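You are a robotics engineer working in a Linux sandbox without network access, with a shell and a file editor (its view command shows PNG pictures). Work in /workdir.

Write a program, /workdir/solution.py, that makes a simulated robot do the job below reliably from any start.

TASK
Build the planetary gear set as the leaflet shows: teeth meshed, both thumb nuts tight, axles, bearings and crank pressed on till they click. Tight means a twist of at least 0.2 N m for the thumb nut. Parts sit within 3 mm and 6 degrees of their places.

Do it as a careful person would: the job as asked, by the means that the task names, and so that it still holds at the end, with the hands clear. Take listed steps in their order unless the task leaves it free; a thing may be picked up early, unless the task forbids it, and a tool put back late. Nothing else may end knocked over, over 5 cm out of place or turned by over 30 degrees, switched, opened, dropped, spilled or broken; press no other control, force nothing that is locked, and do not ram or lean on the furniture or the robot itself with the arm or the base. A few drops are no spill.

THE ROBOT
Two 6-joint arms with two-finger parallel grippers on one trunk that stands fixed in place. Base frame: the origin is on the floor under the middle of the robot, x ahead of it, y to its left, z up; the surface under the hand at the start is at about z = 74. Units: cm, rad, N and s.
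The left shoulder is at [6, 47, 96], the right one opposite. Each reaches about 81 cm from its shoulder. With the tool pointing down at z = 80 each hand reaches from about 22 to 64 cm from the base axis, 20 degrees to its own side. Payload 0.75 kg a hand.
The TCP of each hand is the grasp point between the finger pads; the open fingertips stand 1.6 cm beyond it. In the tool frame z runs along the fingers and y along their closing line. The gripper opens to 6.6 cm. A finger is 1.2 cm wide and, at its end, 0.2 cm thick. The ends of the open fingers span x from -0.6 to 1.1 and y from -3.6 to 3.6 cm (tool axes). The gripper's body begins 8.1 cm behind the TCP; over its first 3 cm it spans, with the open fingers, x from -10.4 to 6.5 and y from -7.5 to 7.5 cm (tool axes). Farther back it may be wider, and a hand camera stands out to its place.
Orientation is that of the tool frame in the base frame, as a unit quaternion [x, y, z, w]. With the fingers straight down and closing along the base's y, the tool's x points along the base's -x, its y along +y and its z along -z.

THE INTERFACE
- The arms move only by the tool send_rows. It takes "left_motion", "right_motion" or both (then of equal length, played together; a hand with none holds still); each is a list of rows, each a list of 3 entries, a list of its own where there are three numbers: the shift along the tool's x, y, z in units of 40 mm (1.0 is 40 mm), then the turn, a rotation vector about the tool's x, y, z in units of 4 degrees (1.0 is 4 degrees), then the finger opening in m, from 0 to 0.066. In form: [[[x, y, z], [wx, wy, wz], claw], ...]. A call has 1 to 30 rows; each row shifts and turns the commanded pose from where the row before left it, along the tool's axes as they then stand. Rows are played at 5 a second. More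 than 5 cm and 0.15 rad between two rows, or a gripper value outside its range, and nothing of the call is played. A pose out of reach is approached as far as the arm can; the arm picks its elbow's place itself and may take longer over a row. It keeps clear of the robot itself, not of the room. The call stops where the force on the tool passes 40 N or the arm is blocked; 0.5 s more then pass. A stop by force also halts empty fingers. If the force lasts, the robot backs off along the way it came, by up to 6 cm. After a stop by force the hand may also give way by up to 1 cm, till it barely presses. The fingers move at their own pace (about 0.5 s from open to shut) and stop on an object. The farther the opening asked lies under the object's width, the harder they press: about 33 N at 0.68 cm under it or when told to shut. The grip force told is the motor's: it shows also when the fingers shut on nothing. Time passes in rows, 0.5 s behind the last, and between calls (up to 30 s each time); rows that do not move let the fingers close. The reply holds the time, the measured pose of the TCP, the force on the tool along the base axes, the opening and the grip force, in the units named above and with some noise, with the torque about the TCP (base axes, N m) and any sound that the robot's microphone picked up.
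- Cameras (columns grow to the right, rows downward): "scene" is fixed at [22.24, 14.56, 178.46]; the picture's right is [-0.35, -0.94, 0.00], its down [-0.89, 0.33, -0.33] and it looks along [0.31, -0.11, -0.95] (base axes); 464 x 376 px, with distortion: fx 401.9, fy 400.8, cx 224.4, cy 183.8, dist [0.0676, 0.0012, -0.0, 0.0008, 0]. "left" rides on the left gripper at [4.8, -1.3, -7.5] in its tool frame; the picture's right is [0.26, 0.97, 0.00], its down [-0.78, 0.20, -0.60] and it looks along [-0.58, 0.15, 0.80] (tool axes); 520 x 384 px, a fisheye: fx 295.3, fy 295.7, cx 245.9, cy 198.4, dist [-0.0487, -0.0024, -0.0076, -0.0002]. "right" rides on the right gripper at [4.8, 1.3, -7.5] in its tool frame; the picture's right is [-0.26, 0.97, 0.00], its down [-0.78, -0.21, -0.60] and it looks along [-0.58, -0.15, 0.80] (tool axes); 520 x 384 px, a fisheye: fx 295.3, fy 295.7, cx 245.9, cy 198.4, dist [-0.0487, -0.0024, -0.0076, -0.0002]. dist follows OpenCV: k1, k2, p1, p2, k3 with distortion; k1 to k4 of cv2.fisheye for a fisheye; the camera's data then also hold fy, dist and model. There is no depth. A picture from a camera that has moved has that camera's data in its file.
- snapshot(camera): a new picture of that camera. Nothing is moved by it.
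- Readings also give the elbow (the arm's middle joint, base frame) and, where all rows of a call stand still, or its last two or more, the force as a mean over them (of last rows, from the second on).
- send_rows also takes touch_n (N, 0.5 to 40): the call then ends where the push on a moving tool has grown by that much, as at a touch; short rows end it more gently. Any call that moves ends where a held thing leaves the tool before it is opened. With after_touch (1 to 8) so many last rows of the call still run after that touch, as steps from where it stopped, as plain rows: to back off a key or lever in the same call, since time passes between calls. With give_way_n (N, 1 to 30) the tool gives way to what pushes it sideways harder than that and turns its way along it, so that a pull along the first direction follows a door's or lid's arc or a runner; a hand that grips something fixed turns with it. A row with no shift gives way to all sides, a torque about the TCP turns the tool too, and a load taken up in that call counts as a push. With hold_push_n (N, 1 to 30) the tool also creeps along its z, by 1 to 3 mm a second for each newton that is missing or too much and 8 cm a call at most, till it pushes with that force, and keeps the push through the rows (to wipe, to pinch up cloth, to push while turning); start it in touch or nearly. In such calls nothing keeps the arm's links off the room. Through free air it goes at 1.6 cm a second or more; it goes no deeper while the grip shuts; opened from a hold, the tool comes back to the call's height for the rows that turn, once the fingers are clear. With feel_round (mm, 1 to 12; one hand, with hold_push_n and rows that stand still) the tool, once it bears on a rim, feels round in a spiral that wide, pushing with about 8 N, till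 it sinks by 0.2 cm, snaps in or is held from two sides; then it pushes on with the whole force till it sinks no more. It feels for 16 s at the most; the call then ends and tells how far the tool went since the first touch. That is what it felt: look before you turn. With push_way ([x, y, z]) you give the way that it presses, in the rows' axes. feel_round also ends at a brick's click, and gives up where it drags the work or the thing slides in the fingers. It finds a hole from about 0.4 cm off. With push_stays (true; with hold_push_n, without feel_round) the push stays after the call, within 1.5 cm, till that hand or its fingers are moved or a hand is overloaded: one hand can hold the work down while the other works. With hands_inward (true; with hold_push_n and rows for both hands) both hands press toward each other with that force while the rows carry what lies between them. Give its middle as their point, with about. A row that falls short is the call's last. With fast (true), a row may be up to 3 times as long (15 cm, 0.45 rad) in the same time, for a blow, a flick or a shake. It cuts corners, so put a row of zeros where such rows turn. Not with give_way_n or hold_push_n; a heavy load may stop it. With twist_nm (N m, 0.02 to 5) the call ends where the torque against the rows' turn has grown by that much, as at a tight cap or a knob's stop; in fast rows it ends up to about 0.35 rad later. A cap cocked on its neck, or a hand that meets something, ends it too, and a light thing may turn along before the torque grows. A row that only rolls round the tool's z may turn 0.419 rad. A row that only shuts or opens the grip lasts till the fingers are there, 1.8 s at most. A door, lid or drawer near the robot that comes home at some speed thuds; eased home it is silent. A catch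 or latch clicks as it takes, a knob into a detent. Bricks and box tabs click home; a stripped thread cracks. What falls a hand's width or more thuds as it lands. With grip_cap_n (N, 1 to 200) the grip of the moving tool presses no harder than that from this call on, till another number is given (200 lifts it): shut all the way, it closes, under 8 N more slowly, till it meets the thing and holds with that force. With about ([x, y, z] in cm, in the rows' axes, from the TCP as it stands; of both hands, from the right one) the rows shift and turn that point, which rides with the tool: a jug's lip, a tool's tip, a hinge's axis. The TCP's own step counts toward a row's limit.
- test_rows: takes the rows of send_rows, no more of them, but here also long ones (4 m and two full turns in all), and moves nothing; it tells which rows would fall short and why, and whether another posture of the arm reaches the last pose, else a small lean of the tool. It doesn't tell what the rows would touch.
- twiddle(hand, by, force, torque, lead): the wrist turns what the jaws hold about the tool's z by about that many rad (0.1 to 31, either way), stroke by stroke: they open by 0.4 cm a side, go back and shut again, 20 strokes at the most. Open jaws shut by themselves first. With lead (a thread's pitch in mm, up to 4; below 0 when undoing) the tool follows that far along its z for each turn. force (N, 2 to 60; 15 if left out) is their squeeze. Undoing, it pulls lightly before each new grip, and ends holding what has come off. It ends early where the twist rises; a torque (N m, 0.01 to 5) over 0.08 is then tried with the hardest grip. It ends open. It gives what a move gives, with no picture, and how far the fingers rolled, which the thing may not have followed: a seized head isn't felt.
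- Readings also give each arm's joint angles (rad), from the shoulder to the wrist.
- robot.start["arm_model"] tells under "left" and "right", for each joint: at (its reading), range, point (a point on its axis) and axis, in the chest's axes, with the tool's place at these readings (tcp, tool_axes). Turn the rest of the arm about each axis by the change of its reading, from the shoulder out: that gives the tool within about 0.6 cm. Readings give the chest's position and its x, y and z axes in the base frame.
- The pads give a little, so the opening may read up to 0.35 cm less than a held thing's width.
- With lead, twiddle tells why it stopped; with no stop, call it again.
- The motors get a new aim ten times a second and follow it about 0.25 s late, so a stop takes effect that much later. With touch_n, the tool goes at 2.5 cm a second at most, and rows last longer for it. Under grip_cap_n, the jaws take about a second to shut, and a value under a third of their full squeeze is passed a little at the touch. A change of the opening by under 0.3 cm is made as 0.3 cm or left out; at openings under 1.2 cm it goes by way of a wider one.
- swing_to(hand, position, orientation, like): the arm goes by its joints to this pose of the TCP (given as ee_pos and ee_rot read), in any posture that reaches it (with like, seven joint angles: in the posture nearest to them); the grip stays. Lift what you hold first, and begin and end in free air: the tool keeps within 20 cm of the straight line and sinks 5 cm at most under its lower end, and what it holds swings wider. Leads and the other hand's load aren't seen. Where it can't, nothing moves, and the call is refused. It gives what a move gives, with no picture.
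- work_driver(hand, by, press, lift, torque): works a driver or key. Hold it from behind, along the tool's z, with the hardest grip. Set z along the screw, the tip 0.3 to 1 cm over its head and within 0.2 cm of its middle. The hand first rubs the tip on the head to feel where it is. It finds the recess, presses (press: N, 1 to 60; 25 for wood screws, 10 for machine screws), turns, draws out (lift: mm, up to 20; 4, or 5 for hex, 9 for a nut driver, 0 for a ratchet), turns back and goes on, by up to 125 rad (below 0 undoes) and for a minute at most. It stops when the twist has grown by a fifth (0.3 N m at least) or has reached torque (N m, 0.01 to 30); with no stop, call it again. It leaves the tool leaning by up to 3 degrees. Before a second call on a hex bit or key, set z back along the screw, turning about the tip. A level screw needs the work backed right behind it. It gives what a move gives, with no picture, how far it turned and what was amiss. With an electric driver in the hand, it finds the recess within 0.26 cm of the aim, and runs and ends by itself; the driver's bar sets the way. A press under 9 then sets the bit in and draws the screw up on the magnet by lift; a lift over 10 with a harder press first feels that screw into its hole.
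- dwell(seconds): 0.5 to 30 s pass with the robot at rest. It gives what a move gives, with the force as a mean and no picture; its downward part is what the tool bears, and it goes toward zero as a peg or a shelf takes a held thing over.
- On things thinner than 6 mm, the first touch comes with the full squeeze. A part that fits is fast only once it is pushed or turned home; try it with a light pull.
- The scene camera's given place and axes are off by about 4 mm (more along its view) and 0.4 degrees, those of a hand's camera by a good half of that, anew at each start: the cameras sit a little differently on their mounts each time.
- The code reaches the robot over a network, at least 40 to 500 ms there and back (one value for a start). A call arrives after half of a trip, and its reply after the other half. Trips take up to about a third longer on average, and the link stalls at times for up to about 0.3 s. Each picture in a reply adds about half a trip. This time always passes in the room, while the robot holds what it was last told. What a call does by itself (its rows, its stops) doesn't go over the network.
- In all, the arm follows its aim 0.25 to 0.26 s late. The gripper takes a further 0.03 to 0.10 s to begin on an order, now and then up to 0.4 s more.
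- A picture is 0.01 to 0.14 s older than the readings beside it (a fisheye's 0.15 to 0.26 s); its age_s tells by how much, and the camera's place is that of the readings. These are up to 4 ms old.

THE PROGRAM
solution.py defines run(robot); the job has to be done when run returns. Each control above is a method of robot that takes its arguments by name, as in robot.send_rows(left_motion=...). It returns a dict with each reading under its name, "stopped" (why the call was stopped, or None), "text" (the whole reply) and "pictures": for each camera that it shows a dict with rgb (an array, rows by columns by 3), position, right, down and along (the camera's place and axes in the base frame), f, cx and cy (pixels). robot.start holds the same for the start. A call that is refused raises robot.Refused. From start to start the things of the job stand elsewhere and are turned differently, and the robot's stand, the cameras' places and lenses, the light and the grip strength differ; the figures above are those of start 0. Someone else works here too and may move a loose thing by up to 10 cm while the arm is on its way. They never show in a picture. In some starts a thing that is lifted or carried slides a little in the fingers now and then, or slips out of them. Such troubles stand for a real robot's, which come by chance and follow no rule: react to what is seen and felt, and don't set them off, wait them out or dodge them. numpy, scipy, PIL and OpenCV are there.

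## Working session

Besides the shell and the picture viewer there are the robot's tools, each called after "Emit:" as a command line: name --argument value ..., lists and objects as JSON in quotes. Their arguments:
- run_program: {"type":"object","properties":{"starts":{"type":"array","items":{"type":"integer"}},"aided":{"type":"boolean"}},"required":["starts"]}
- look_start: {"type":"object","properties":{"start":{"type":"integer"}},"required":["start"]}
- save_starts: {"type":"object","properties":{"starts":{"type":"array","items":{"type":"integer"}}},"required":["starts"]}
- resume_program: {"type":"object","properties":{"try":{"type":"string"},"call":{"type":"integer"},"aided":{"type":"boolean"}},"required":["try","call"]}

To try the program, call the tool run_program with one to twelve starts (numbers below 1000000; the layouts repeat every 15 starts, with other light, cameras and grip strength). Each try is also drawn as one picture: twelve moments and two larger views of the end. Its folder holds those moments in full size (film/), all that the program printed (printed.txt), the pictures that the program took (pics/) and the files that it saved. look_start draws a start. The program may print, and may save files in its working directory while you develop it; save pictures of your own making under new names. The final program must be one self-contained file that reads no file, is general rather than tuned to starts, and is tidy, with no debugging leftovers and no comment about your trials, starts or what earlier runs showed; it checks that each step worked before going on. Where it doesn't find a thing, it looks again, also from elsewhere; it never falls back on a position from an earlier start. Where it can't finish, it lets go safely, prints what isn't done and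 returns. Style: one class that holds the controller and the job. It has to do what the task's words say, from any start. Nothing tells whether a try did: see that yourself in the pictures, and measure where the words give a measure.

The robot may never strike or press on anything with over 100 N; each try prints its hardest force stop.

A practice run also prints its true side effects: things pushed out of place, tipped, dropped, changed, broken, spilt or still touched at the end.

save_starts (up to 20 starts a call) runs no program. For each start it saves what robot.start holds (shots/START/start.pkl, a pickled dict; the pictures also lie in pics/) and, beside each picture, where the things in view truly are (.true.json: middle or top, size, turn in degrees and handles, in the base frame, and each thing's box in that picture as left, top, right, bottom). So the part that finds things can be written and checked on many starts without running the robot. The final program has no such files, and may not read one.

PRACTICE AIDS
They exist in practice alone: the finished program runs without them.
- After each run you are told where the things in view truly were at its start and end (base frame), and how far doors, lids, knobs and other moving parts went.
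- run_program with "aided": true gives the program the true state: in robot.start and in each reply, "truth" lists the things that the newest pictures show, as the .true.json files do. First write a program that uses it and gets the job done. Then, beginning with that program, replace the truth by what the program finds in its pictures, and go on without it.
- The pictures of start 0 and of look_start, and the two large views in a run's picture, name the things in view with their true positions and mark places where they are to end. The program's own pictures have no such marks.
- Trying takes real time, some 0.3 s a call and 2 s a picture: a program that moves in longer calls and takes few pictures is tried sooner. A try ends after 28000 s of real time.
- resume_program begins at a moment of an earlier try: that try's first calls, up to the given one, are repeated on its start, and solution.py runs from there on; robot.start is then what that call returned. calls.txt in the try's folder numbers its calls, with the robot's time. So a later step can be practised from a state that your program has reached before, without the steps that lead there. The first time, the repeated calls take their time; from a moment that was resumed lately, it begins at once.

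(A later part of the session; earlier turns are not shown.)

```bash
cd /workdir && cat src/e_hand.py src/f_site.py
```

```text
    # ------------------------------------------------------------ planning

    def best_pose(self, hand, part, held, frame, spread, yaws=None, top=SAFE):
        """The tool's pose that has a held part at a frame, turned by the best of the yaws, and its merit.

        The fingers need room to stand open by the spread, and the hand must be able to come down from the top.
        """
        points = hand_points(hand, min(GRIPS[part.kind][1] + spread, OPEN))
        others = [other for other in self.others(part) if apart(other.frame[:3, 3], frame[:3, 3]) < 22]
        sight = np.linspace(self.mount[hand][:3, 3] - UP, TIPS - 0.5 * UP, 16)
        best = None, -np.inf
        for yaw in yaws_of(part.kind) if yaws is None else yaws:
            tool = frame @ upright(0, 0, 0, yaw) @ inverse(held)
            askew = abs(wrap(np.arctan2(-tool[0, 1], tool[1, 1]) - bearing(hand, tool[:3, 3])))
            tilt = 180 - lean_of(tool)
            cost = 0.5 * askew ** 2 + 0.06 * tilt if askew < 2.0 and tilt < 66 else np.inf
            if 8 - cost > best[1]:
                cost += max(self.strain(hand, tool), self.strain(hand, raised(tool, max(top - apply(tool, TIPS)[2], 0))))
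            if 8 - cost > best[1] and spread == TAKING:
                cost += 3 * max(0.5 - clearance(apply(tool, sight), others), 0)
            if 8 - cost > best[1]:
                merit = 10 * min(clearance(apply(tool, points), others), 0.8) - cost
                best = (tool, merit) if merit > best[1] else best
        return best

    def planned_pose(self, hand, part, *arguments):
        tool = self.best_pose(hand, part, *arguments)[0]
        if tool is None:
            raise Mishap(f"a place of the {part.kind} is out of reach")
        return tool

    def best_hold(self, hand, part, goal):
        """The hold that serves best both to take a part and to have it at a goal, and its merit."""
        middle = (lean_of(part.frame) + lean_of(goal)) / 2
        turning = middle > TOPPLED / 2
        best = None, -np.inf
        for tilt in np.outer(middle + np.arange(-10, 11, 5), [1, -1]).ravel() if turning else range(0, 41, 4):
            for held in holds_of(part.kind, np.radians(tilt), hand == "left"):
                if turning or 8 - 0.06 * tilt > best[1]:
                    merit = self.best_pose(hand, part, held, part.frame, TAKING)[1]
                    merit = min(merit, self.best_pose(hand, part, held, goal, LEAVING)[1]) if merit > best[1] else merit
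                    best = (held, merit) if merit > best[1] else best
        return best

    def two_holds(self, hands, part, place, goal):
        """The hold in which one hand puts a part at a place from which the other takes it to a goal, and their merit."""
        held, merit = self.best_hold(hands[0], part, place)
        origin, part.frame = part.frame, place
        merit = min(merit, self.best_hold(hands[1], part, goal)[1]) if held is not None else merit
        part.frame = origin
        return held, merit

    def passing_place(self, part, goal):
        """A free place on the table where the left hand can put a part and the right hand take it to a goal."""
        places = [upright(x, y) for x in np.arange(self.front + 3, 54, 1.5) for y in np.arange(-8, 14, 1.5)]
        places = [place for place in places if room(part.kind, place, self.others(part)) > 1.5]
        places.sort(key=lambda place: max(apart(place[:3, 3], shoulder) + 3 * MIRROR[hand]
                                          for hand, shoulder in SHOULDER.items()))
        return max([(None, None, 0.0)] + [(place, *self.two_holds(("left", "right"), part, place, goal))
                                          for place in places[:24:3]], key=lambda option: option[2])

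    def free_places(self, hand, part, ways=()):
        """Places on the table, the best first, that leave a part room beside the others and the plate's ways."""
        def worth(place):
            gaps = [plate_gap(way, new_part(part.kind, place)) - 1 for way in ways]
            return min(room(part.kind, place, self.others(part)), 4.5, *gaps) - 0.03 * apart(place[:3, 3], part.frame[:3, 3])

        span = [other.frame[1, 3] for other in self.parts]
        places = [upright(x, y) for x in np.arange(self.front + 3.5, 62) for y in np.arange(min(span) - 2, max(span) + 2)
                  if 36 < apart([x, y], SHOULDER[hand]) < UPRIGHT_REACH - 1]
        return sorted(places, key=worth, reverse=True)

    # ------------------------------------------------------------ handling

    def load(self, hand):
        return self.reply[hand + "_force"][2]

    def within_reach(self, hand, tool):
        """A pose, drawn toward the shoulder and set steeper as far as the arm needs it."""
        for _ in range(60):
            joints = self.joints_for(hand, tool)
            if joints is None or joints[2] < 0.53:
                tool = shifted(tool, -0.3 * heading(bearing(hand, tool[:3, 3])))
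            elif joints[4] < 0.2 or abs(joints[3]) > 1.7:
                tool = moved(tool, np.r_[np.zeros(3), 0.04 * np.cross(UP, tool[:3, 2])])
        return tool

    def rise(self, hand, height, pace=3.5):
        """Lifts the fingertips to a height, unless they are there."""
        for _ in range(2):
            lack = height - self.tips(hand)[2]
            if lack > 0.5:
                self.go(hand, self.within_reach(hand, raised(self.tool(hand), lack)), pace=pace)

    def travel(self, hand, goal, claw=None, height=SAFE):
        """Goes to a pose by way of a safe height, where the fingers take a new opening; the other hand makes way."""
        if self.working != hand:
            self.park()
        self.working, tool, level = hand, self.tool(hand), apply(goal, TIPS)[2]
        far = apart(tool[:3, 3], goal[:3, 3]) > 1.5 or np.linalg.norm(difference(goal, tool)[3:]) > 0.3
        self.rise(hand, height if far else min(height, level))
        self.claw[hand] = self.claw[hand] if claw is None else claw
        if far and height > level + 0.5:
            self.go(hand, self.within_reach(hand, raised(goal, height - level)))
        self.go(hand, goal, pace=2.5)

    def park(self):
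        if self.working:
            self.travel(self.working, hand_pose([32, -46 * MIRROR[self.working], 94], 0))
        self.working = None

    def come_down(self, hand, place, point=TIPS, within=0.1):
        """Brings a point of the tool down to a place, in steps that correct its way."""
        for _ in range(7):
            miss = place - apply(self.tool(hand), point)
            if miss[2] > -within and np.hypot(*miss[:2]) < 0.2:
                break
            self.nudge(hand, np.r_[miss[:2], min(miss[2] * (0.55 if miss[2] < -0.3 else 0.7), 0)], 0, point)
        return place - apply(self.tool(hand), point)

    def rub_in(self, hand, held, mouth, depth, force, wiggle, tries=16):
        """Lowers a held part into a mouth; while it bears on the rim, it is rubbed toward and round the middle."""
        sag, free, rubs = self.sag[hand], self.load(hand), 0
        for _ in range(tries + 10):
            miss = difference(mouth, self.tool(hand) @ held)
            if miss[2] > depth or rubs > tries:
                break
            load = self.load(hand) - free
            side = miss[:2]
            if load > 1.5 and miss[2] > -0.25:
                rubs += 1
                side = side + 0.018 * max(rubs - 4, 0) * heading(1.1 * rubs)[:2]
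                side *= np.clip(np.linalg.norm(side), 0.1, 0.2) / (np.linalg.norm(side) + 1e-9)
            down = np.clip((force - load) / 15, 0, 0.25) if miss[2] > -0.45 or load > force else -0.55 * miss[2]
            self.nudge(hand, np.r_[side, -down], np.clip(miss[5], -0.05, 0.05), held[:3, 3], wiggle)
            miss = -difference(mouth, self.tool(hand) @ held)
            self.trace("rub", 10 * miss[:3] @ rot_z(bearing(hand, mouth[:3, 3])), np.degrees(miss[3:]), self.reply[hand + "_force"])
        self.sag[hand] = sag
        return difference(mouth, self.tool(hand) @ held)[2] > depth

    def slide_down(self, hand, point, height, wiggle):
        """Runs a part that is on its way in down to a height, working it loose where it sticks; gives the rest."""
        line, tries = self.tool(hand), 0
        start = apply(line, point)[2]
        while tries < 5:
            now = apply(self.tool(hand), point)[2]
            if now > height + 0.3 and self.load(hand) < 6.5:
                self.go(hand, raised(line, max(now - 1.2, height + 0.05) - start), pace=0.4, free=False)
            else:
                self.push(hand, 3 + tries, point, wiggle * (1 + 0.5 * tries))
            after = apply(self.tool(hand), point)[2]
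            self.trace("slide", 10 * (apply(self.tool(hand), point) - np.r_[apply(line, point)[:2], height]), self.reply[hand + "_force"])
            tries += after > now - 0.05
            if after < height + (0.35 if tries else 0.12):
                break
        return after - height

    def press_home(self, hand, most, point=TIPS):
        """Presses harder and harder till there is a click, or the force has passed its most."""
        for force in range(8, 70, 6):
            if self.clicked or self.reply["stopped"] or (force > 8 and self.load(hand) > most):
                break
            self.push(hand, force, point)
            self.trace("press", force, apply(self.tool(hand), point)[2], self.reply[hand + "_force"], self.clicked)
        self.push(hand, 0, point)

    def insist(self, there, part):
        if not there:
            part.lost = True
            raise Mishap(f"the {part.kind} isn't where it was")

    def grasp(self, hand, part, held):
        """Looks at a part from above and from near, and grips it; notes how it sits in the fingers."""
        width, standing = GRIPS[part.kind][1], lean_of(part.frame) < 4
        for far in (True, False):
            frame = levelled(part.frame) if standing else part.frame
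            tool = self.planned_pose(hand, part, held, frame, TAKING)
            above = max(TABLE + 9 - apply(tool, TIPS)[2], 5) if far else 1.2
            tool = shifted(tool, above * (UP - 0.7 * far * tool[:3, 2] * [1, 1, 0]))
            self.travel(hand, self.within_reach(hand, tool), OPEN if far else min(width + TAKING, OPEN))
            view = self.look(hand)
            if part.strayed:
                self.insist(self.spot(view, part, 0.3, 8, 0.15, 0.005 if standing else 0.06, 0.4), part)
            else:
                self.insist(self.spot(view, part, 1.0 if far else 0.4, 24 if far else 8), part)
        frame = nearest_turn(part, self.tool(hand) @ held, standing)
        miss = self.come_down(hand, apply(frame @ inverse(held), TIPS))
        self.grip(hand, 0)
        self.trace("gripped", part.kind, 10 * miss, self.opening(hand), 180 - lean_of(held))
        if abs(self.opening(hand) - width + 0.15) > 0.35:
            self.grip(hand, width + TAKING)
            self.insist(False, part)
        part.held = inverse(self.tool(hand)) @ part.frame
        part.held[1, 3] = held[1, 3]
        for axis in (2, 0) if part.kind == "bridge" else (2,):
            along = part.held[:3, axis]
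            part.held[:3, :3] = turn(np.cross(along, along * [1, 0, 1])) @ part.held[:3, :3]
        self.carried, part.seated = part, False

    def take(self, hand, part, held):
        if held is None:
            raise RuntimeError(f"the {part.kind} is out of reach")
        self.grasp(hand, part, held)
        self.go(hand, raised(self.tool(hand), 2.5), pace=0.6, free=False)

    def release(self, hand, part):
        part.frame, self.carried = self.tool(hand) @ part.held, None
        self.grip(hand, GRIPS[part.kind][1] + LEAVING)
        self.go(hand, raised(self.tool(hand), max(SHAPES[part.kind]["height"] - GRIPS[part.kind][0] + 1.2, 2.5)),
                pace=0.8, free=False)

    def set_down(self, hand, part, frame):
        """Puts a held part on the table."""
        tool = self.planned_pose(hand, part, part.held, frame, LEAVING)
        self.travel(hand, raised(tool, 1.0))
        self.come_down(hand, apply(tool, TIPS) + 0.05 * UP)
        self.push(hand, 2.5)
        self.release(hand, part)
        part.frame = resting(part.kind, levelled(part.frame) if lean_of(frame) < 4 else part.frame)

    def draw_nearer(self, hand, part):
        """Hooks the fingertips into the bridge's pocket and draws it toward the shoulder, into the hand's reach."""
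        def hook(tips):
            tools = [hand_pose(tips, azimuth, tilt) for tilt in np.radians(np.arange(48, 9, -2))]
            return min(tools, key=lambda tool: 0.05 * (180 - lean_of(tool)) + self.strain(hand, tool))

        start = part.frame[:3, 3]
        azimuth = bearing(hand, start)
        way = max(apart(start, SHOULDER[hand]) - 52, 4)
        shifts = [-way * heading(azimuth + turned) for turned in (0, -0.25, 0.25, -0.5, 0.5)]
        shift = max(shifts, key=lambda shift: min(2, *(room(part.kind, shifted(part.frame, share * shift),
                                                            self.others(part)) for share in (0.25, 0.5, 0.75, 1))))
        for above, slack, search in ((6.5, 1.0, 24), (2.0, 0.4, 8)):
            tool = shifted(hook(part.frame[:3, 3] + 0.5 * UP), above * UP - 0.5 * (above - 2) * heading(azimuth))
            self.travel(hand, self.within_reach(hand, tool), OPEN)
            self.insist(self.spot(self.look(hand), part, slack, search), part)
        self.grip(hand, 0)
        self.come_down(hand, part.frame[:3, 3] + 0.75 * UP + 0.25 * heading(azimuth))
        self.trace("hook", self.tips(hand) - part.frame[:3, 3], self.reply[hand + "_force"])
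        low = np.r_[self.tips(hand)[:2], TABLE + 0.7]
        for share in (0.1, 0.25, 0.5, 0.75, 1.0):
            self.go(hand, hook(low + share * shift), pace=0.8)
            self.trace("draw", self.tips(hand), self.reply[hand + "_force"])
        self.go(hand, raised(self.tool(hand), 3), pace=1)
        part.frame = shifted(part.frame, shift * (1 - 0.5 / way))

    # ------------------------------------------------------------ bringing the plate within reach

    def plate_state(self):
        return np.r_[self.plate.frame[:2, 3], yaw_of(self.plate.frame)]

    def site_fault(self, states):
        """By how much the plate's seats lie beyond the upright right hand, or its corners over the table's edge."""
        posts, axles = (np.abs(plate_points(states, seats) - complex(*SHOULDER["right"][:2])).max(axis=-1)
                        for seats in (POSTS, AXLES))
        return np.maximum(np.maximum(posts, axles - 1.2) - UPRIGHT_REACH,
                          self.front - plate_points(states, PLATE_CORNERS).real.min(axis=-1))

    def plan_pulls(self, count=5000):
        """Tries series of pulls at the posts; gives the best one's first post and goal, and the ways of its pulls."""
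        draw, shoulder = np.random.default_rng(0).uniform, complex(*SHOULDER["right"][:2])
        azimuth = draw(0.45, 0.85, count)
        middle = shoulder + draw(47, 55, count) * np.exp(1j * azimuth)
        axis = POSTS[0, 0] * np.exp(1j * (azimuth + draw(-2.6, -1.0, count)))
        axis *= np.sign((axis * np.exp(-1j * self.plate_state()[2])).real)
        side = np.sign(draw(-1, 1, count))
        states, cost, ways, plans = np.tile(self.plate_state(), (count, 1)), np.zeros(count), [], []
        gaps = {id(part): np.full(count, 9.0) for part in self.others(self.plate) if part.kind not in RACK}
        for number in range(3):
            post = states[:, 0] + 1j * states[:, 1] + side * POSTS[0, 0] * np.exp(1j * states[:, 2])
            goal = post + (middle + side * axis - post) * np.minimum(draw(0.4, 1.6 + number, count), 1.1)
            first = first if number else (side, goal)
            ways.append(pulled(states, side, goal))
            states, side, far = ways[-1][:, -1], -side, np.abs(post - shoulder)
            cost = cost + 1 + 0.03 * np.abs(goal - post) + 0.1 * np.maximum(far - UPRIGHT_REACH, 0) + 99 * (far > 69)
            cost += 10 * np.maximum(self.front - plate_points(ways[-1], PLATE_CORNERS).real.min(axis=(1, 2)), 0)
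            total = cost + 10 * np.maximum(self.site_fault(states) + 0.8, 0)
            for part in self.others(self.plate):
                if id(part) in gaps:
                    gaps[id(part)] = np.minimum(gaps[id(part)], plate_gap(ways[-1], part))
                    lack = np.maximum(CLEAR - gaps[id(part)], 0)
                    total += 2.5 * (lack > 0) if part.kind in SMALL else 3 * lack ** 2
            best = np.argmin(total)
            plans.append((total[best], int(first[0][best] < 0), first[1][best], [way[best] for way in ways]))
        self.trace("plan", [round(plan[0], 1) for plan in plans])
        return min(plans, key=lambda plan: plan[0])[1:]

    def put_aside(self, part, ways):
        """Moves a small part to a free place off the plate's ways."""
        place = self.free_places("right", part, ways)[0]
        self.fetch(part, place)
        self.set_down("right", part, place)

    def pull(self, plate, index, goal):
        """Draws the plate over the table by one of its posts."""
        hand, post = "right", new_part("post", plate.frame @ pose(POSTS[index]))
        end = upright(goal.real, goal.imag, TABLE, yaw_of(post.frame))
        held = self.best_hold(hand, post, end)[0]
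        if held is None:
            raise RuntimeError("the base plate is out of reach")
        tool = self.planned_pose(hand, post, held, post.frame, TAKING)
        self.travel(hand, raised(tool, POST_TOP + 1 - GRIPS["post"][0]), 3.0)
        self.measure_plate(self.look(hand))
        spot = apply(plate.frame, POSTS[index])
        tool = shifted(tool, spot - post.frame[:3, 3])
        self.go(hand, raised(tool, 1.0), pace=1.5)
        self.come_down(hand, apply(tool, TIPS), within=0.2)
        if abs(self.grip(hand, 0) - GRIPS["post"][1]) < 0.4:
            stages = [shifted(self.tool(hand), share * (end[:3, 3] - spot) * [1, 1, 0]) for share in np.linspace(1, 0, 21)]
            self.go(hand, min(stages, key=lambda tool: self.strain(hand, tool) == np.inf), pace=0.8, free=False, rest=1)
            self.trace("pulled", self.tips(hand) - end[:3, 3], self.reply[hand + "_force"])
            reached = (self.tool(hand) @ held)[:2, 3] @ [1, 1j]
            x, y, yaw = pulled(self.plate_state()[None], 1 - 2 * index, reached)[0, -1]
            self.put_plate(upright(x, y, TABLE, yaw))
            self.push(hand, 0)
        self.grip(hand, 3.0)
        self.go(hand, self.within_reach(hand, raised(self.tool(hand), 6)), pace=1.5)
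        self.claw[hand] = OPEN
        self.take_stock(self.find_plate())
        self.trace("plate", self.plate_state() * [1, 1, 57.3], self.site_fault(self.plate_state()))

    def bring_plate_near(self):
        for _ in range(9):
            if self.site_fault(self.plate_state()) < 0:
                return
            index, goal, ways = self.plan_pulls()
            for part in self.others(self.plate):
                if part.kind in SMALL and plate_gap(ways[0], part) < CLEAR:
                    self.persist(self.put_aside, part, ways)
            self.persist(self.pull, self.plate, index, goal)
        raise RuntimeError("the base plate can't be brought within reach")
```

```bash
cd /workdir && cat src/g_job.py src/h_top.py
```

```text
    # ------------------------------------------------------------ mounting

    def built(self, kind):
        return [part for part in self.parts if part.kind == kind and part.built]

    def fitting_yaws(self, kind, seat):
        """The turns on the plate at which a part fits; a gear's teeth must face the gaps of those that are there."""
        if kind not in ("planet", "sun"):
            return np.array(yaws_of(kind))
        phases = []
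        for other in self.built("ring" if kind == "planet" else "planet"):
            frame = self.on_plate(other.frame)
            toward = np.angle((seat[:2] - frame[:2, 3]) @ [1, 1j])
            phases.append(toward + 3 * (yaw_of(frame) + np.pi / 36 - toward) if kind == "planet"
                          else 2 * toward - yaw_of(frame) - np.pi / 12)
        self.trace("phases", np.degrees(wrap(np.array(phases), np.pi / 6)))
        return (np.angle(np.exp(12j * np.array(phases)).sum()) + 2 * np.pi * np.arange(12)) / 12

    def lying_place(self, hand, part, goal):
        """A free place on which to lay a toppled part so that it can be turned up from there, the hold, and its merit."""
        lean = np.radians(lean_of(part.frame) if 80 < lean_of(part.frame) < 130 else 90)
        places = [resting(part.kind, place @ upright(0, 0, 0, azimuth) @ pose(np.zeros(3), rot_y(lean)))
                  for place in self.free_places(hand, part)[:9:8] for azimuth in np.radians(np.arange(0, 360, 30))]
        return max(((place, *self.two_holds((hand, hand), part, place, goal)) for place in places),
                   key=lambda option: option[2])

    def turn_up(self, part):
        """Takes a toppled part a step nearer to standing on the table."""
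        hand = min(SHOULDER, key=lambda hand: apart(part.frame[:3, 3], SHOULDER[hand]) - 4 * MIRROR[hand])
        goals = self.free_places(hand, part)[:25:8]
        goal, held, merit = max(((goal, *self.best_hold(hand, part, goal)) for goal in goals), key=lambda option: option[2])
        self.trace("turn up", part.kind, merit)
        if merit < 0.5:
            goal, held, merit = self.lying_place(hand, part, goal)
        self.take(hand, part, held)
        self.set_down(hand, part, goal)

    def fetch(self, part, goal):
        """Gets a part into the right hand; the left hand first passes over one that lies beyond it."""
        for _ in range(6):
            if self.carried:
                return
            if lean_of(part.frame) > TOPPLED:
                self.turn_up(part)
                continue
            held, merit = self.best_hold("right", part, goal)
            self.trace("fetch", part.kind, merit)
            if merit > 3 or (held is not None and apart(part.frame[:3, 3], SHOULDER["right"]) < apart(part.frame[:3, 3], SHOULDER["left"])):
                self.take("right", part, held)
                continue
            place, held, merit = self.passing_place(part, goal)
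            self.trace("pass", part.kind, merit)
            if place is not None:
                self.take("left", part, held)
                self.set_down("left", part, place)
            elif part.kind == "bridge":
                self.draw_nearer("left", part)
        if not self.carried:
            raise RuntimeError(f"the {part.kind} is out of reach")

    def hover(self, part, seat, height):
        """Holds a part at a height over its seat and measures it there with the plate."""
        hand, doubt = "right", PLATE_DOUBT
        self.level_plate()
        tool = self.planned_pose(hand, part, part.held, self.plate.frame @ pose(seat), LEAVING, self.fitting_yaws(part.kind, seat))
        tool = raised(tool, height - seat[2])
        beside = [shifted(tool, (5 * tool[:3, 0] + aside * tool[:3, 1]) * [1, 1, 0]) for aside in (6, -6)]
        for stand in [self.within_reach(hand, stand) for stand in beside] if part.kind == "bridge" else [tool]:
            self.travel(hand, stand)
            view = self.look(hand)
            part.frame = view["tool"] @ part.held
            doubt = self.measure_plate(view, doubt) + PLATE_DOUBT / 100
        self.spot_held(view, part)
        part.held = inverse(view["tool"]) @ part.frame
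        for other in self.built({"planet": "ring", "sun": "planet"}.get(part.kind)):
            self.spot(view, other, 0.2 if other.kind == "ring" else 0.1, 4, rise=0.02)

    def lay_ring(self, part, seat):
        """Lowers the ring between the posts and the axles onto the plate, and slides it to the middle."""
        hand = "right"
        for height in (POST_TOP + 1.2, PLATE_TOP + 1.0):
            self.hover(part, seat, height)
        place, point = apply(self.plate.frame, seat), part.held[:3, 3]
        self.come_down(hand, place, point)
        sag = self.sag[hand]
        self.push(hand, 3, point)
        for _ in range(8):
            miss = place - apply(self.tool(hand), point)
            self.trace("lay", 10 * miss, self.reply[hand + "_force"])
            if np.hypot(*miss[:2]) < 0.08 and (miss[2] > -0.06 or self.load(hand) > 3):
                break
            self.nudge(hand, np.r_[miss[:2], -0.08 * (self.load(hand) < 3)], 0, point, 0.008)
        self.sag[hand] = sag

    def insert(self, part, seat, mouth):
        """Starts a held part into its mouth and runs it down."""
        hand, kind = "right", part.kind
        over = {"sun": 4.0, "bridge": SHAFT_TOP}.get(kind, mouth) + 1.2
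        wiggle = 0.01 if kind == "bridge" else 0.03
        for _ in range(3):
            self.hover(part, seat, over)
            held, point, yaw = part.held, part.held[:3, 3], yaw_of(self.on_plate(part.frame))
            keyed = kind in ("planet", "sun", "bridge")
            line = self.plate.frame @ upright(*seat[:2], 0, yaw + keyed * min(wrap(self.fitting_yaws(kind, seat) - yaw), key=abs))
            if keyed or lean_of(self.on_plate(part.frame)) > 2.5:
                self.go(hand, line @ pose((mouth + (1.9 if kind == "bridge" else 0.8)) * UP) @ inverse(held), pace=1)
            if kind == "bridge":
                self.come_down(hand, apply(line, (SHAFT_TOP + 0.2) * UP), point)
            end = {"bearing": seat[2] - np.clip(point[2] - 1.85, 0.1, 0.5), "nut": mouth - 0.8}.get(kind, seat[2])
            shallow = mouth - end < 0.7
            depth = min(0.2, mouth - end) if shallow else 0.4 if kind in ("sun", "bridge") else 0.3
            entered = self.rub_in(hand, held, line @ pose(mouth * UP), depth, 3 if kind == "bridge" else 4, wiggle)
            self.trace("entered", kind, entered)
            if entered and (shallow or self.slide_down(hand, point, apply(line, end * UP)[2], 1.3 * wiggle) < (0.9 if kind in PRESSED else 0.4)):
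                return
            self.push(hand, 0, point)
            self.go(hand, raised(self.tool(hand), apply(line, over * UP)[2] - apply(self.tool(hand), point)[2]),
                    pace=0.6, free=False)
        raise Mishap(f"the {kind} doesn't go onto its seat")

    def regrip(self, nut, foot):
        """Opens the fingers round a nut, rolls back, looks where it is, and grips it anew; tells whether they have it."""
        hand, point = "right", nut.held[2, 3] * UP
        self.grip(hand, 3.8)
        self.roll(hand, -2.4 - self.joints(hand)[5])
        nut.frame = self.plate.frame @ pose(foot)
        if self.spot(self.look(hand), nut, 0.4, 16, rise=0.12):
            self.put_plate(shifted(self.plate.frame, (nut.frame[:3, 3] - apply(self.plate.frame, foot)) * [1, 1, 0]))
        for _ in range(3):
            miss = apply(self.plate.frame, foot + 0.05 * UP) - apply(self.tool(hand), point)
            if np.hypot(*miss[:2]) > 0.12 or abs(miss[2]) > 0.25:
                self.nudge(hand, miss, 0, point)
        return abs(self.grip(hand, 0) - GRIPS["nut"][1]) < 0.5

    def screw_down(self, nut, seat):
        """Runs a held nut down its post in strokes of the wrist, and pulls it tight."""
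        hand, point, turned, frictions = "right", nut.held[2, 3] * UP, 0.0, [0.04]
        self.carried = None
        for stroke in range(16):
            start = self.joints(hand)[5]
            stopped = self.roll(hand, 2.4 - start, pace=0.3, twist_nm=0.15)["stopped"]
            turned += self.joints(hand)[5] - start
            self.trace("stroke", turned, self.on_plate(self.tool(hand) @ pose(point))[:3, 3] * 10, self.reply[hand + "_force"], 100 * self.reply[hand + "_ft_torque"][2])
            nut.fast = bool(stopped) and self.tighten(point, TIGHT + max(np.median(frictions), 0.03))
            if nut.fast:
                break
            frictions.append(self.reply[hand + "_ft_torque"][2])
            if stroke == 0 or stopped:
                self.push(hand, 0, point)
            if not self.regrip(nut, seat + max(THREAD - LEAD * turned, 0) * UP):
                break

    def tighten(self, point, twist):
        """Turns a nut on in small steps, pressing the plate down so that it stays; tells whether it got tight."""
        hand, twists = "right", [0.0]
        self.push(hand, 14, point)
        for _ in range(10):
            twists.append(self.roll(hand, 0.05, rest=2)[hand + "_ft_torque"][2])
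            self.trace("tight", 100 * self.reply[hand + "_ft_torque"][2], self.reply[hand + "_force"])
            if np.mean(twists[-2:]) > twist:
                self.push(hand, 0, point)
                return True
        return False

    def press_on(self, part, seat, most):
        """Presses a part that stands in its mouth home with upright fingertips; an axle is pressed on its flange."""
        hand, (opening, height) = "right", PRESSED[part.kind]
        self.level_plate()
        face, over = seat + height * UP, SHAPES[part.kind]["height"] - height + 1.5
        yaws = [0, np.pi] if part.kind == "bearing" and self.built("bridge") else None
        tool = self.planned_pose(hand, part, inverse(hand_pose([0, 0, height + 0.5], 0)), self.plate.frame @ pose(seat),
                                 0, yaws, TABLE + face[2] + over + 0.5)
        self.travel(hand, raised(tool, over), 2.0 if part.kind == "axle" else opening)
        self.measure_plate(self.look(hand))
        self.go(hand, shifted(tool, apply(self.plate.frame, face + 1.2 * UP) - apply(tool, TIPS)), pace=0.7)
        self.come_down(hand, apply(self.plate.frame, face + 0.4 * UP))
        if part.kind == "axle":
            self.grip(hand, opening)
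        self.press_home(hand, most)
        self.trace("pressed", 10 * (self.tips(hand) - apply(self.plate.frame, face)), self.opening(hand))
        if part.kind == "axle":
            self.grip(hand, 2.0)
        self.go(hand, self.within_reach(hand, raised(self.tool(hand), over + 0.5)), pace=1, free=False)
        part.frame = self.plate.frame @ upright(*seat, yaw_of(self.on_plate(part.frame)))

    def inspect(self, part, seat):
        """Looks at a part on its seat; tells whether it shows there."""
        hand, place = "right", apply(self.plate.frame, seat)
        height = max(place[2] + SHAPES[part.kind]["height"] + 2.5, 85)
        for turned in (0, 0.6, -0.6):
            self.travel(hand, self.outlook(hand, place, height, turned), OPEN, height)
            view = self.look(hand)
            part.frame = self.plate.frame @ upright(*seat, yaw_of(self.on_plate(part.frame)))
            self.measure_plate(view)
            part.frame = self.plate.frame @ upright(*seat, yaw_of(self.on_plate(part.frame)))
            if self.spot(view, part, 0.3 if part.kind == "ring" else 0.04, 6, rise=0.05 if part.kind == "ring" else 0.4):
                self.trace("OFF", part.kind, 10 * (self.on_plate(part.frame)[:3, 3] - seat))
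                return True
        return False

    def find_peg(self, crank):
        """Gives the foot of the crank's peg on the plate, as seen from its own side."""
        hand, top = "right", apply(crank.frame, PEG[2] * UP)
        azimuth = facing = bearing(hand, top)
        for attempt in range(4):
            self.travel(hand, hand_pose(top + 2 * UP - 5 * heading(azimuth), azimuth))
            view = self.look(hand)
            self.measure_plate(view)
            angle, score = peg_turn(view, crank.frame)
            self.trace("peg", np.degrees(wrap(angle)), score)
            crank.frame = crank.frame @ upright(0, 0, 0, angle)
            if attempt and abs(wrap(angle)) < 0.15:
                return apply(self.on_plate(crank.frame), PEG)
            azimuth = facing + np.clip(wrap(yaw_of(crank.frame) + np.pi - facing), -1.7, 1.7) + 0.2 * attempt
        raise RuntimeError("the crank's peg isn't to be seen")

    def sits(self, part, seat, above):
        """Whether a part that isn't held stands over its seat, no more than so much above it."""
        frame = self.on_plate(part.frame)
        return (part is not self.carried and lean_of(frame) < 10 and frame[2, 3] < seat[2] + above
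                and apart(frame[:3, 3], seat) < (0.22 if part.kind == "ring" else 0.4))

    def put_on(self, part, seat, mouth):
        """Fetches a part and puts it onto its seat, as far as that goes with it in the fingers."""
        hand, kind = "right", part.kind
        lowest = seat + (kind == "bearing") * 0.6 * UP
        self.fetch(part, self.plate.frame @ pose(lowest))
        self.clicked = False
        if kind == "ring":
            self.lay_ring(part, seat)
        else:
            self.insert(part, lowest, mouth)
        if kind == "nut":
            self.screw_down(part, seat)
        elif kind in PRESSED and kind != "bearing":
            self.press_home(hand, 17, part.held[:3, 3])
        elif kind in ("sun", "collar"):
            self.push(hand, 5, part.held[:3, 3])
            self.push(hand, 0, part.held[:3, 3])
        self.release(hand, part)
        part.frame = self.plate.frame @ upright(*seat, yaw_of(self.on_plate(part.frame)))

    def install(self, part, seat, mouth):
        """Brings a part onto its seat from wherever it is, makes it fast there, and checks it."""
        kind, before = part.kind, self.reply
        if self.site_fault(self.plate_state()) > 1.5 and not self.built("ring"):
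            self.bring_plate_near()
        if not part.fast and not self.sits(part, seat, PLAY.get(kind, 0.45)):
            self.put_on(part, seat, mouth)
        elif kind == "nut" and not part.fast:
            self.grasp("right", part, holds_of(kind, 0.0, False)[0])
            self.screw_down(part, seat)
            self.release("right", part)
        part.seated = True
        for most in (33, 40):
            if kind in PRESSED and not self.clicked:
                self.press_on(part, seat, most)
        if kind in PRESSED and not self.clicked:
            part.lost = True
            raise Mishap(f"the {kind} hasn't clicked")
        touched = self.reply is not before
        if kind != "axle" and touched:
            self.insist(self.inspect(part, seat), part)
        if not self.sits(part, seat, PLAY[kind] if kind in PRESSED else 0.45) or (kind == "nut" and not part.fast):
            part.lost = True
            raise Mishap(f"the {kind} isn't home")
        at = np.r_[self.on_plate(part.frame)[:2, 3], seat[2]] if kind == "ring" else seat
        part.frame, part.built = self.plate.frame @ upright(*at, yaw_of(self.on_plate(part.frame))), True

    # ------------------------------------------------------------ the job

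    def find_plate(self):
        """Looks for the plate where it was, and then all over the table; gives the view that shows it."""
        hand = "right"
        for place, turned in [(self.plate.frame[:3, 3], turned) for turned in (0, 0.5, -0.5)] + [
                (np.array([x, -y, TABLE]), 0) for x, y in OUTLOOKS]:
            self.travel(hand, self.outlook(hand, place, 91, turned))
            view = self.look(hand)
            if self.trace_plate(view):
                self.spot_plate(view)
                self.level_plate()
                self.plate.lost = False
                return view
        raise RuntimeError("the base plate is nowhere to be seen")

    def sockets(self, kind):
        """The places at which a part's foot may be in or on a seat of the plate or a place of the rack."""
        feet = [apply(self.plate.frame, np.r_[seat[:2], z]) for other, seat, mouth in STEPS if other == kind
                for z in np.arange(seat[2], mouth + 0.1, 0.25)]
        return np.array(feet + [apply(self.loose("rack")[0].frame, at) for at in RACK.get(kind, ())])

    def locate(self, part, views, place, reach):
        """Seeks a part round a place in several views, in any attitude; gives the best frame and its merit."""
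        kind, colour = part.kind, SHAPES[part.kind]["colour"]
        known = [other for other in self.others(part) if not other.lost]
        alike = [(SHAPES["post"], self.plate.frame @ pose(post)) for post in POSTS]
        alike += [(SHAPES["shaft"], other.frame) for other in known if other.kind == "sun"]
        alike += [(SHAPES[other.kind], other.frame) for other in known if other.kind not in ("plate", "rack")
                  and SHAPES[other.kind]["colour"] in (set(VIVID) & {colour} or (None, "white", "dark"))]
        for view in views:
            masked = view["blind"].copy()
            for other in alike:
                paint(view, *other, masked)
            view["masked"] = cv2.dilate(masked, np.ones((7, 7), np.uint8))
        steps = np.arange(-reach, reach, 0.25)
        grid = np.stack(np.meshgrid(steps, steps), axis=-1).reshape(-1, 2) + place[:2]
        grid = grid[(apart(grid, place) < reach) & (grid[:, 0] > self.front) & (grid[:, 0] < BENCH[1, 0])]
        grid, options, fits = np.c_[grid, ground(grid, known)], [], []
        for axes in attitudes(kind):
            lying = resting(kind, pose(-axes[:, 2] * SHAPES[kind]["height"] / 2, axes))
            feet = grid + lying[:3, 3] - TABLE * UP
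            options += likely_frames(views, lambda frame: self.form_of(kind, frame), axes,
                                     np.vstack([feet, self.sockets(kind)]) if lean_of(lying) < 4 else feet)
        for _, frame in sorted(options, key=lambda option: 0.01 * apart(option[1][:3, 3], place) - option[0])[:12]:
            standing = lean_of(frame) < 4
            unlikely = 0.01 * apart(frame[:3, 3], place) + (0 if standing else 0.15 if part.held is None else 0.02)
            for lean in (0.005, 0.2) if standing else (0.02, 0.15):
                doubt = part_doubt(frame, 0.3, 0.12 + lean, lean, TOOTH_PITCH.get(kind, 0.1 if kind == "bridge" else EXACT))
                share, fit = fit_views(views, self.form_of(kind, frame), frame, doubt)
                if lean_of(inverse(frame) @ fit) < 30:
                    fits.append((fit, share - 0.3 * lean - unlikely))
        self.debug = fits, options
        return max(fits, key=lambda fit: fit[1], default=(None, 0.0))

    def look_round(self, part, place, height):
        """Three views of a place from different sides, with the nearer hand's fingertips as near to a height as may be."""
        hand, views = min(SHOULDER, key=lambda hand: apart(place, SHOULDER[hand]) - 4 * MIRROR[hand]), []
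        points = hand_points(hand, OPEN)
        for turned in (0, 0.7, -0.7):
            tools = [self.outlook(hand, place, level, turned) for level in np.arange(height, 92)]
            tool = next((tool for tool in tools if clearance(apply(tool, points), self.others(part)) > 1), tools[-1])
            self.travel(hand, self.within_reach(hand, tool), OPEN)
            views.append(self.look(hand))
        return views

    def find(self, part):
        """Looks for a lost part where it was and then all over the table; what seems to be it is checked from near."""
        if self.working:
            self.rise(self.working, self.tips(self.working)[2] + 2, pace=1)
        form, last = SHAPES[part.kind], part.frame[:3, 3]
        spots = [np.array([x, side * y, TABLE]) for x, y in OUTLOOKS for side in (1, -1)]
        for place in [np.r_[last[:2], TABLE + 1], *sorted(spots, key=lambda spot: apart(spot, last))]:
            frame, merit = self.locate(part, self.look_round(part, place, 89), place, 13)
            self.trace("sought", part.kind, place, merit)
            if merit > 0.3:
                middle = apply(frame, form["height"] / 2 * UP)
                top = apply(frame, surface_of(part.kind))[:, 2].max()
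                height = min(top + 3.5 + form["radius"] + 2 * (part.kind == "sun"), 89)
                frame, merit = self.locate(part, self.look_round(part, middle, height), middle, 2.5)
                self.trace("checked", part.kind, merit, *([] if frame is None else [frame[:3, 3], frame[:3, 2] * 10]))
                if merit > (0.42 if part.kind == "axle" else 0.55):
                    part.frame = levelled(frame) if lean_of(frame) < 7 else frame
                    part.lost, part.seated, part.strayed = False, False, True
                    return
        raise RuntimeError(f"the {part.kind} is nowhere to be seen")

    def put_down(self):
        hand, part = self.working, self.carried
        places = self.free_places(hand, part)[:60:6]
        self.set_down(hand, part, max(places, key=lambda place: min(self.best_pose(hand, part, part.held, place, LEAVING)[1], 3)))

    def persist(self, action, part, *arguments):
        """Does something with a part, and begins anew after each mishap."""
        for _ in range(8):
            try:
                if self.plate.lost:
                    self.find_plate()
                elif self.carried:
                    self.put_down()
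                if part.lost:
                    self.find(part)
                return action(part, *arguments)
            except Mishap as mishap:
                print(f"Trying again: {mishap}.")
                self.trace("MISHAP", str(mishap))
        raise RuntimeError(f"the {part.kind} can't be handled")

    def do_step(self, kind, seat, mouth):
        if kind == "knob":
            seat = self.persist(self.find_peg, self.built("crank")[0])
        part = min(self.loose(kind), key=lambda part: apart(part.frame[:3, 3], SHOULDER["right"]))
        self.clicked = False
        self.persist(self.install, part, seat, mouth)

    def let_go(self):
        """Puts down what is still held and takes the hand clear."""
        hand, part = self.working, self.carried
        try:
            if part:
                self.put_down()
        except (Mishap, RuntimeError, self.robot.Refused) as trouble:
            print(f"The {part.kind} can't be put on the table: {trouble}.")
        try:
            if self.carried:
                self.release(hand, part)
            self.park()
        except (Mishap, RuntimeError, self.robot.Refused) as trouble:
            print(f"The hand can't be taken clear: {trouble}.")

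    def build(self):
        """Does the job, or as much of it as can be done."""
        steps = list(STEPS)
        try:
            self.set_up()
            self.bring_plate_near()
            while steps:
                self.do_step(*steps[0])
                steps.pop(0)
        except (Mishap, RuntimeError, self.robot.Refused) as trouble:
            print(f"Stopping: {trouble}.")
        self.let_go()
        print("Not mounted: " + ", ".join(kind for kind, _, _ in steps) + "." if steps else "The gear set is built.")


def run(robot):
    GearSetBuilder(robot).build()
```

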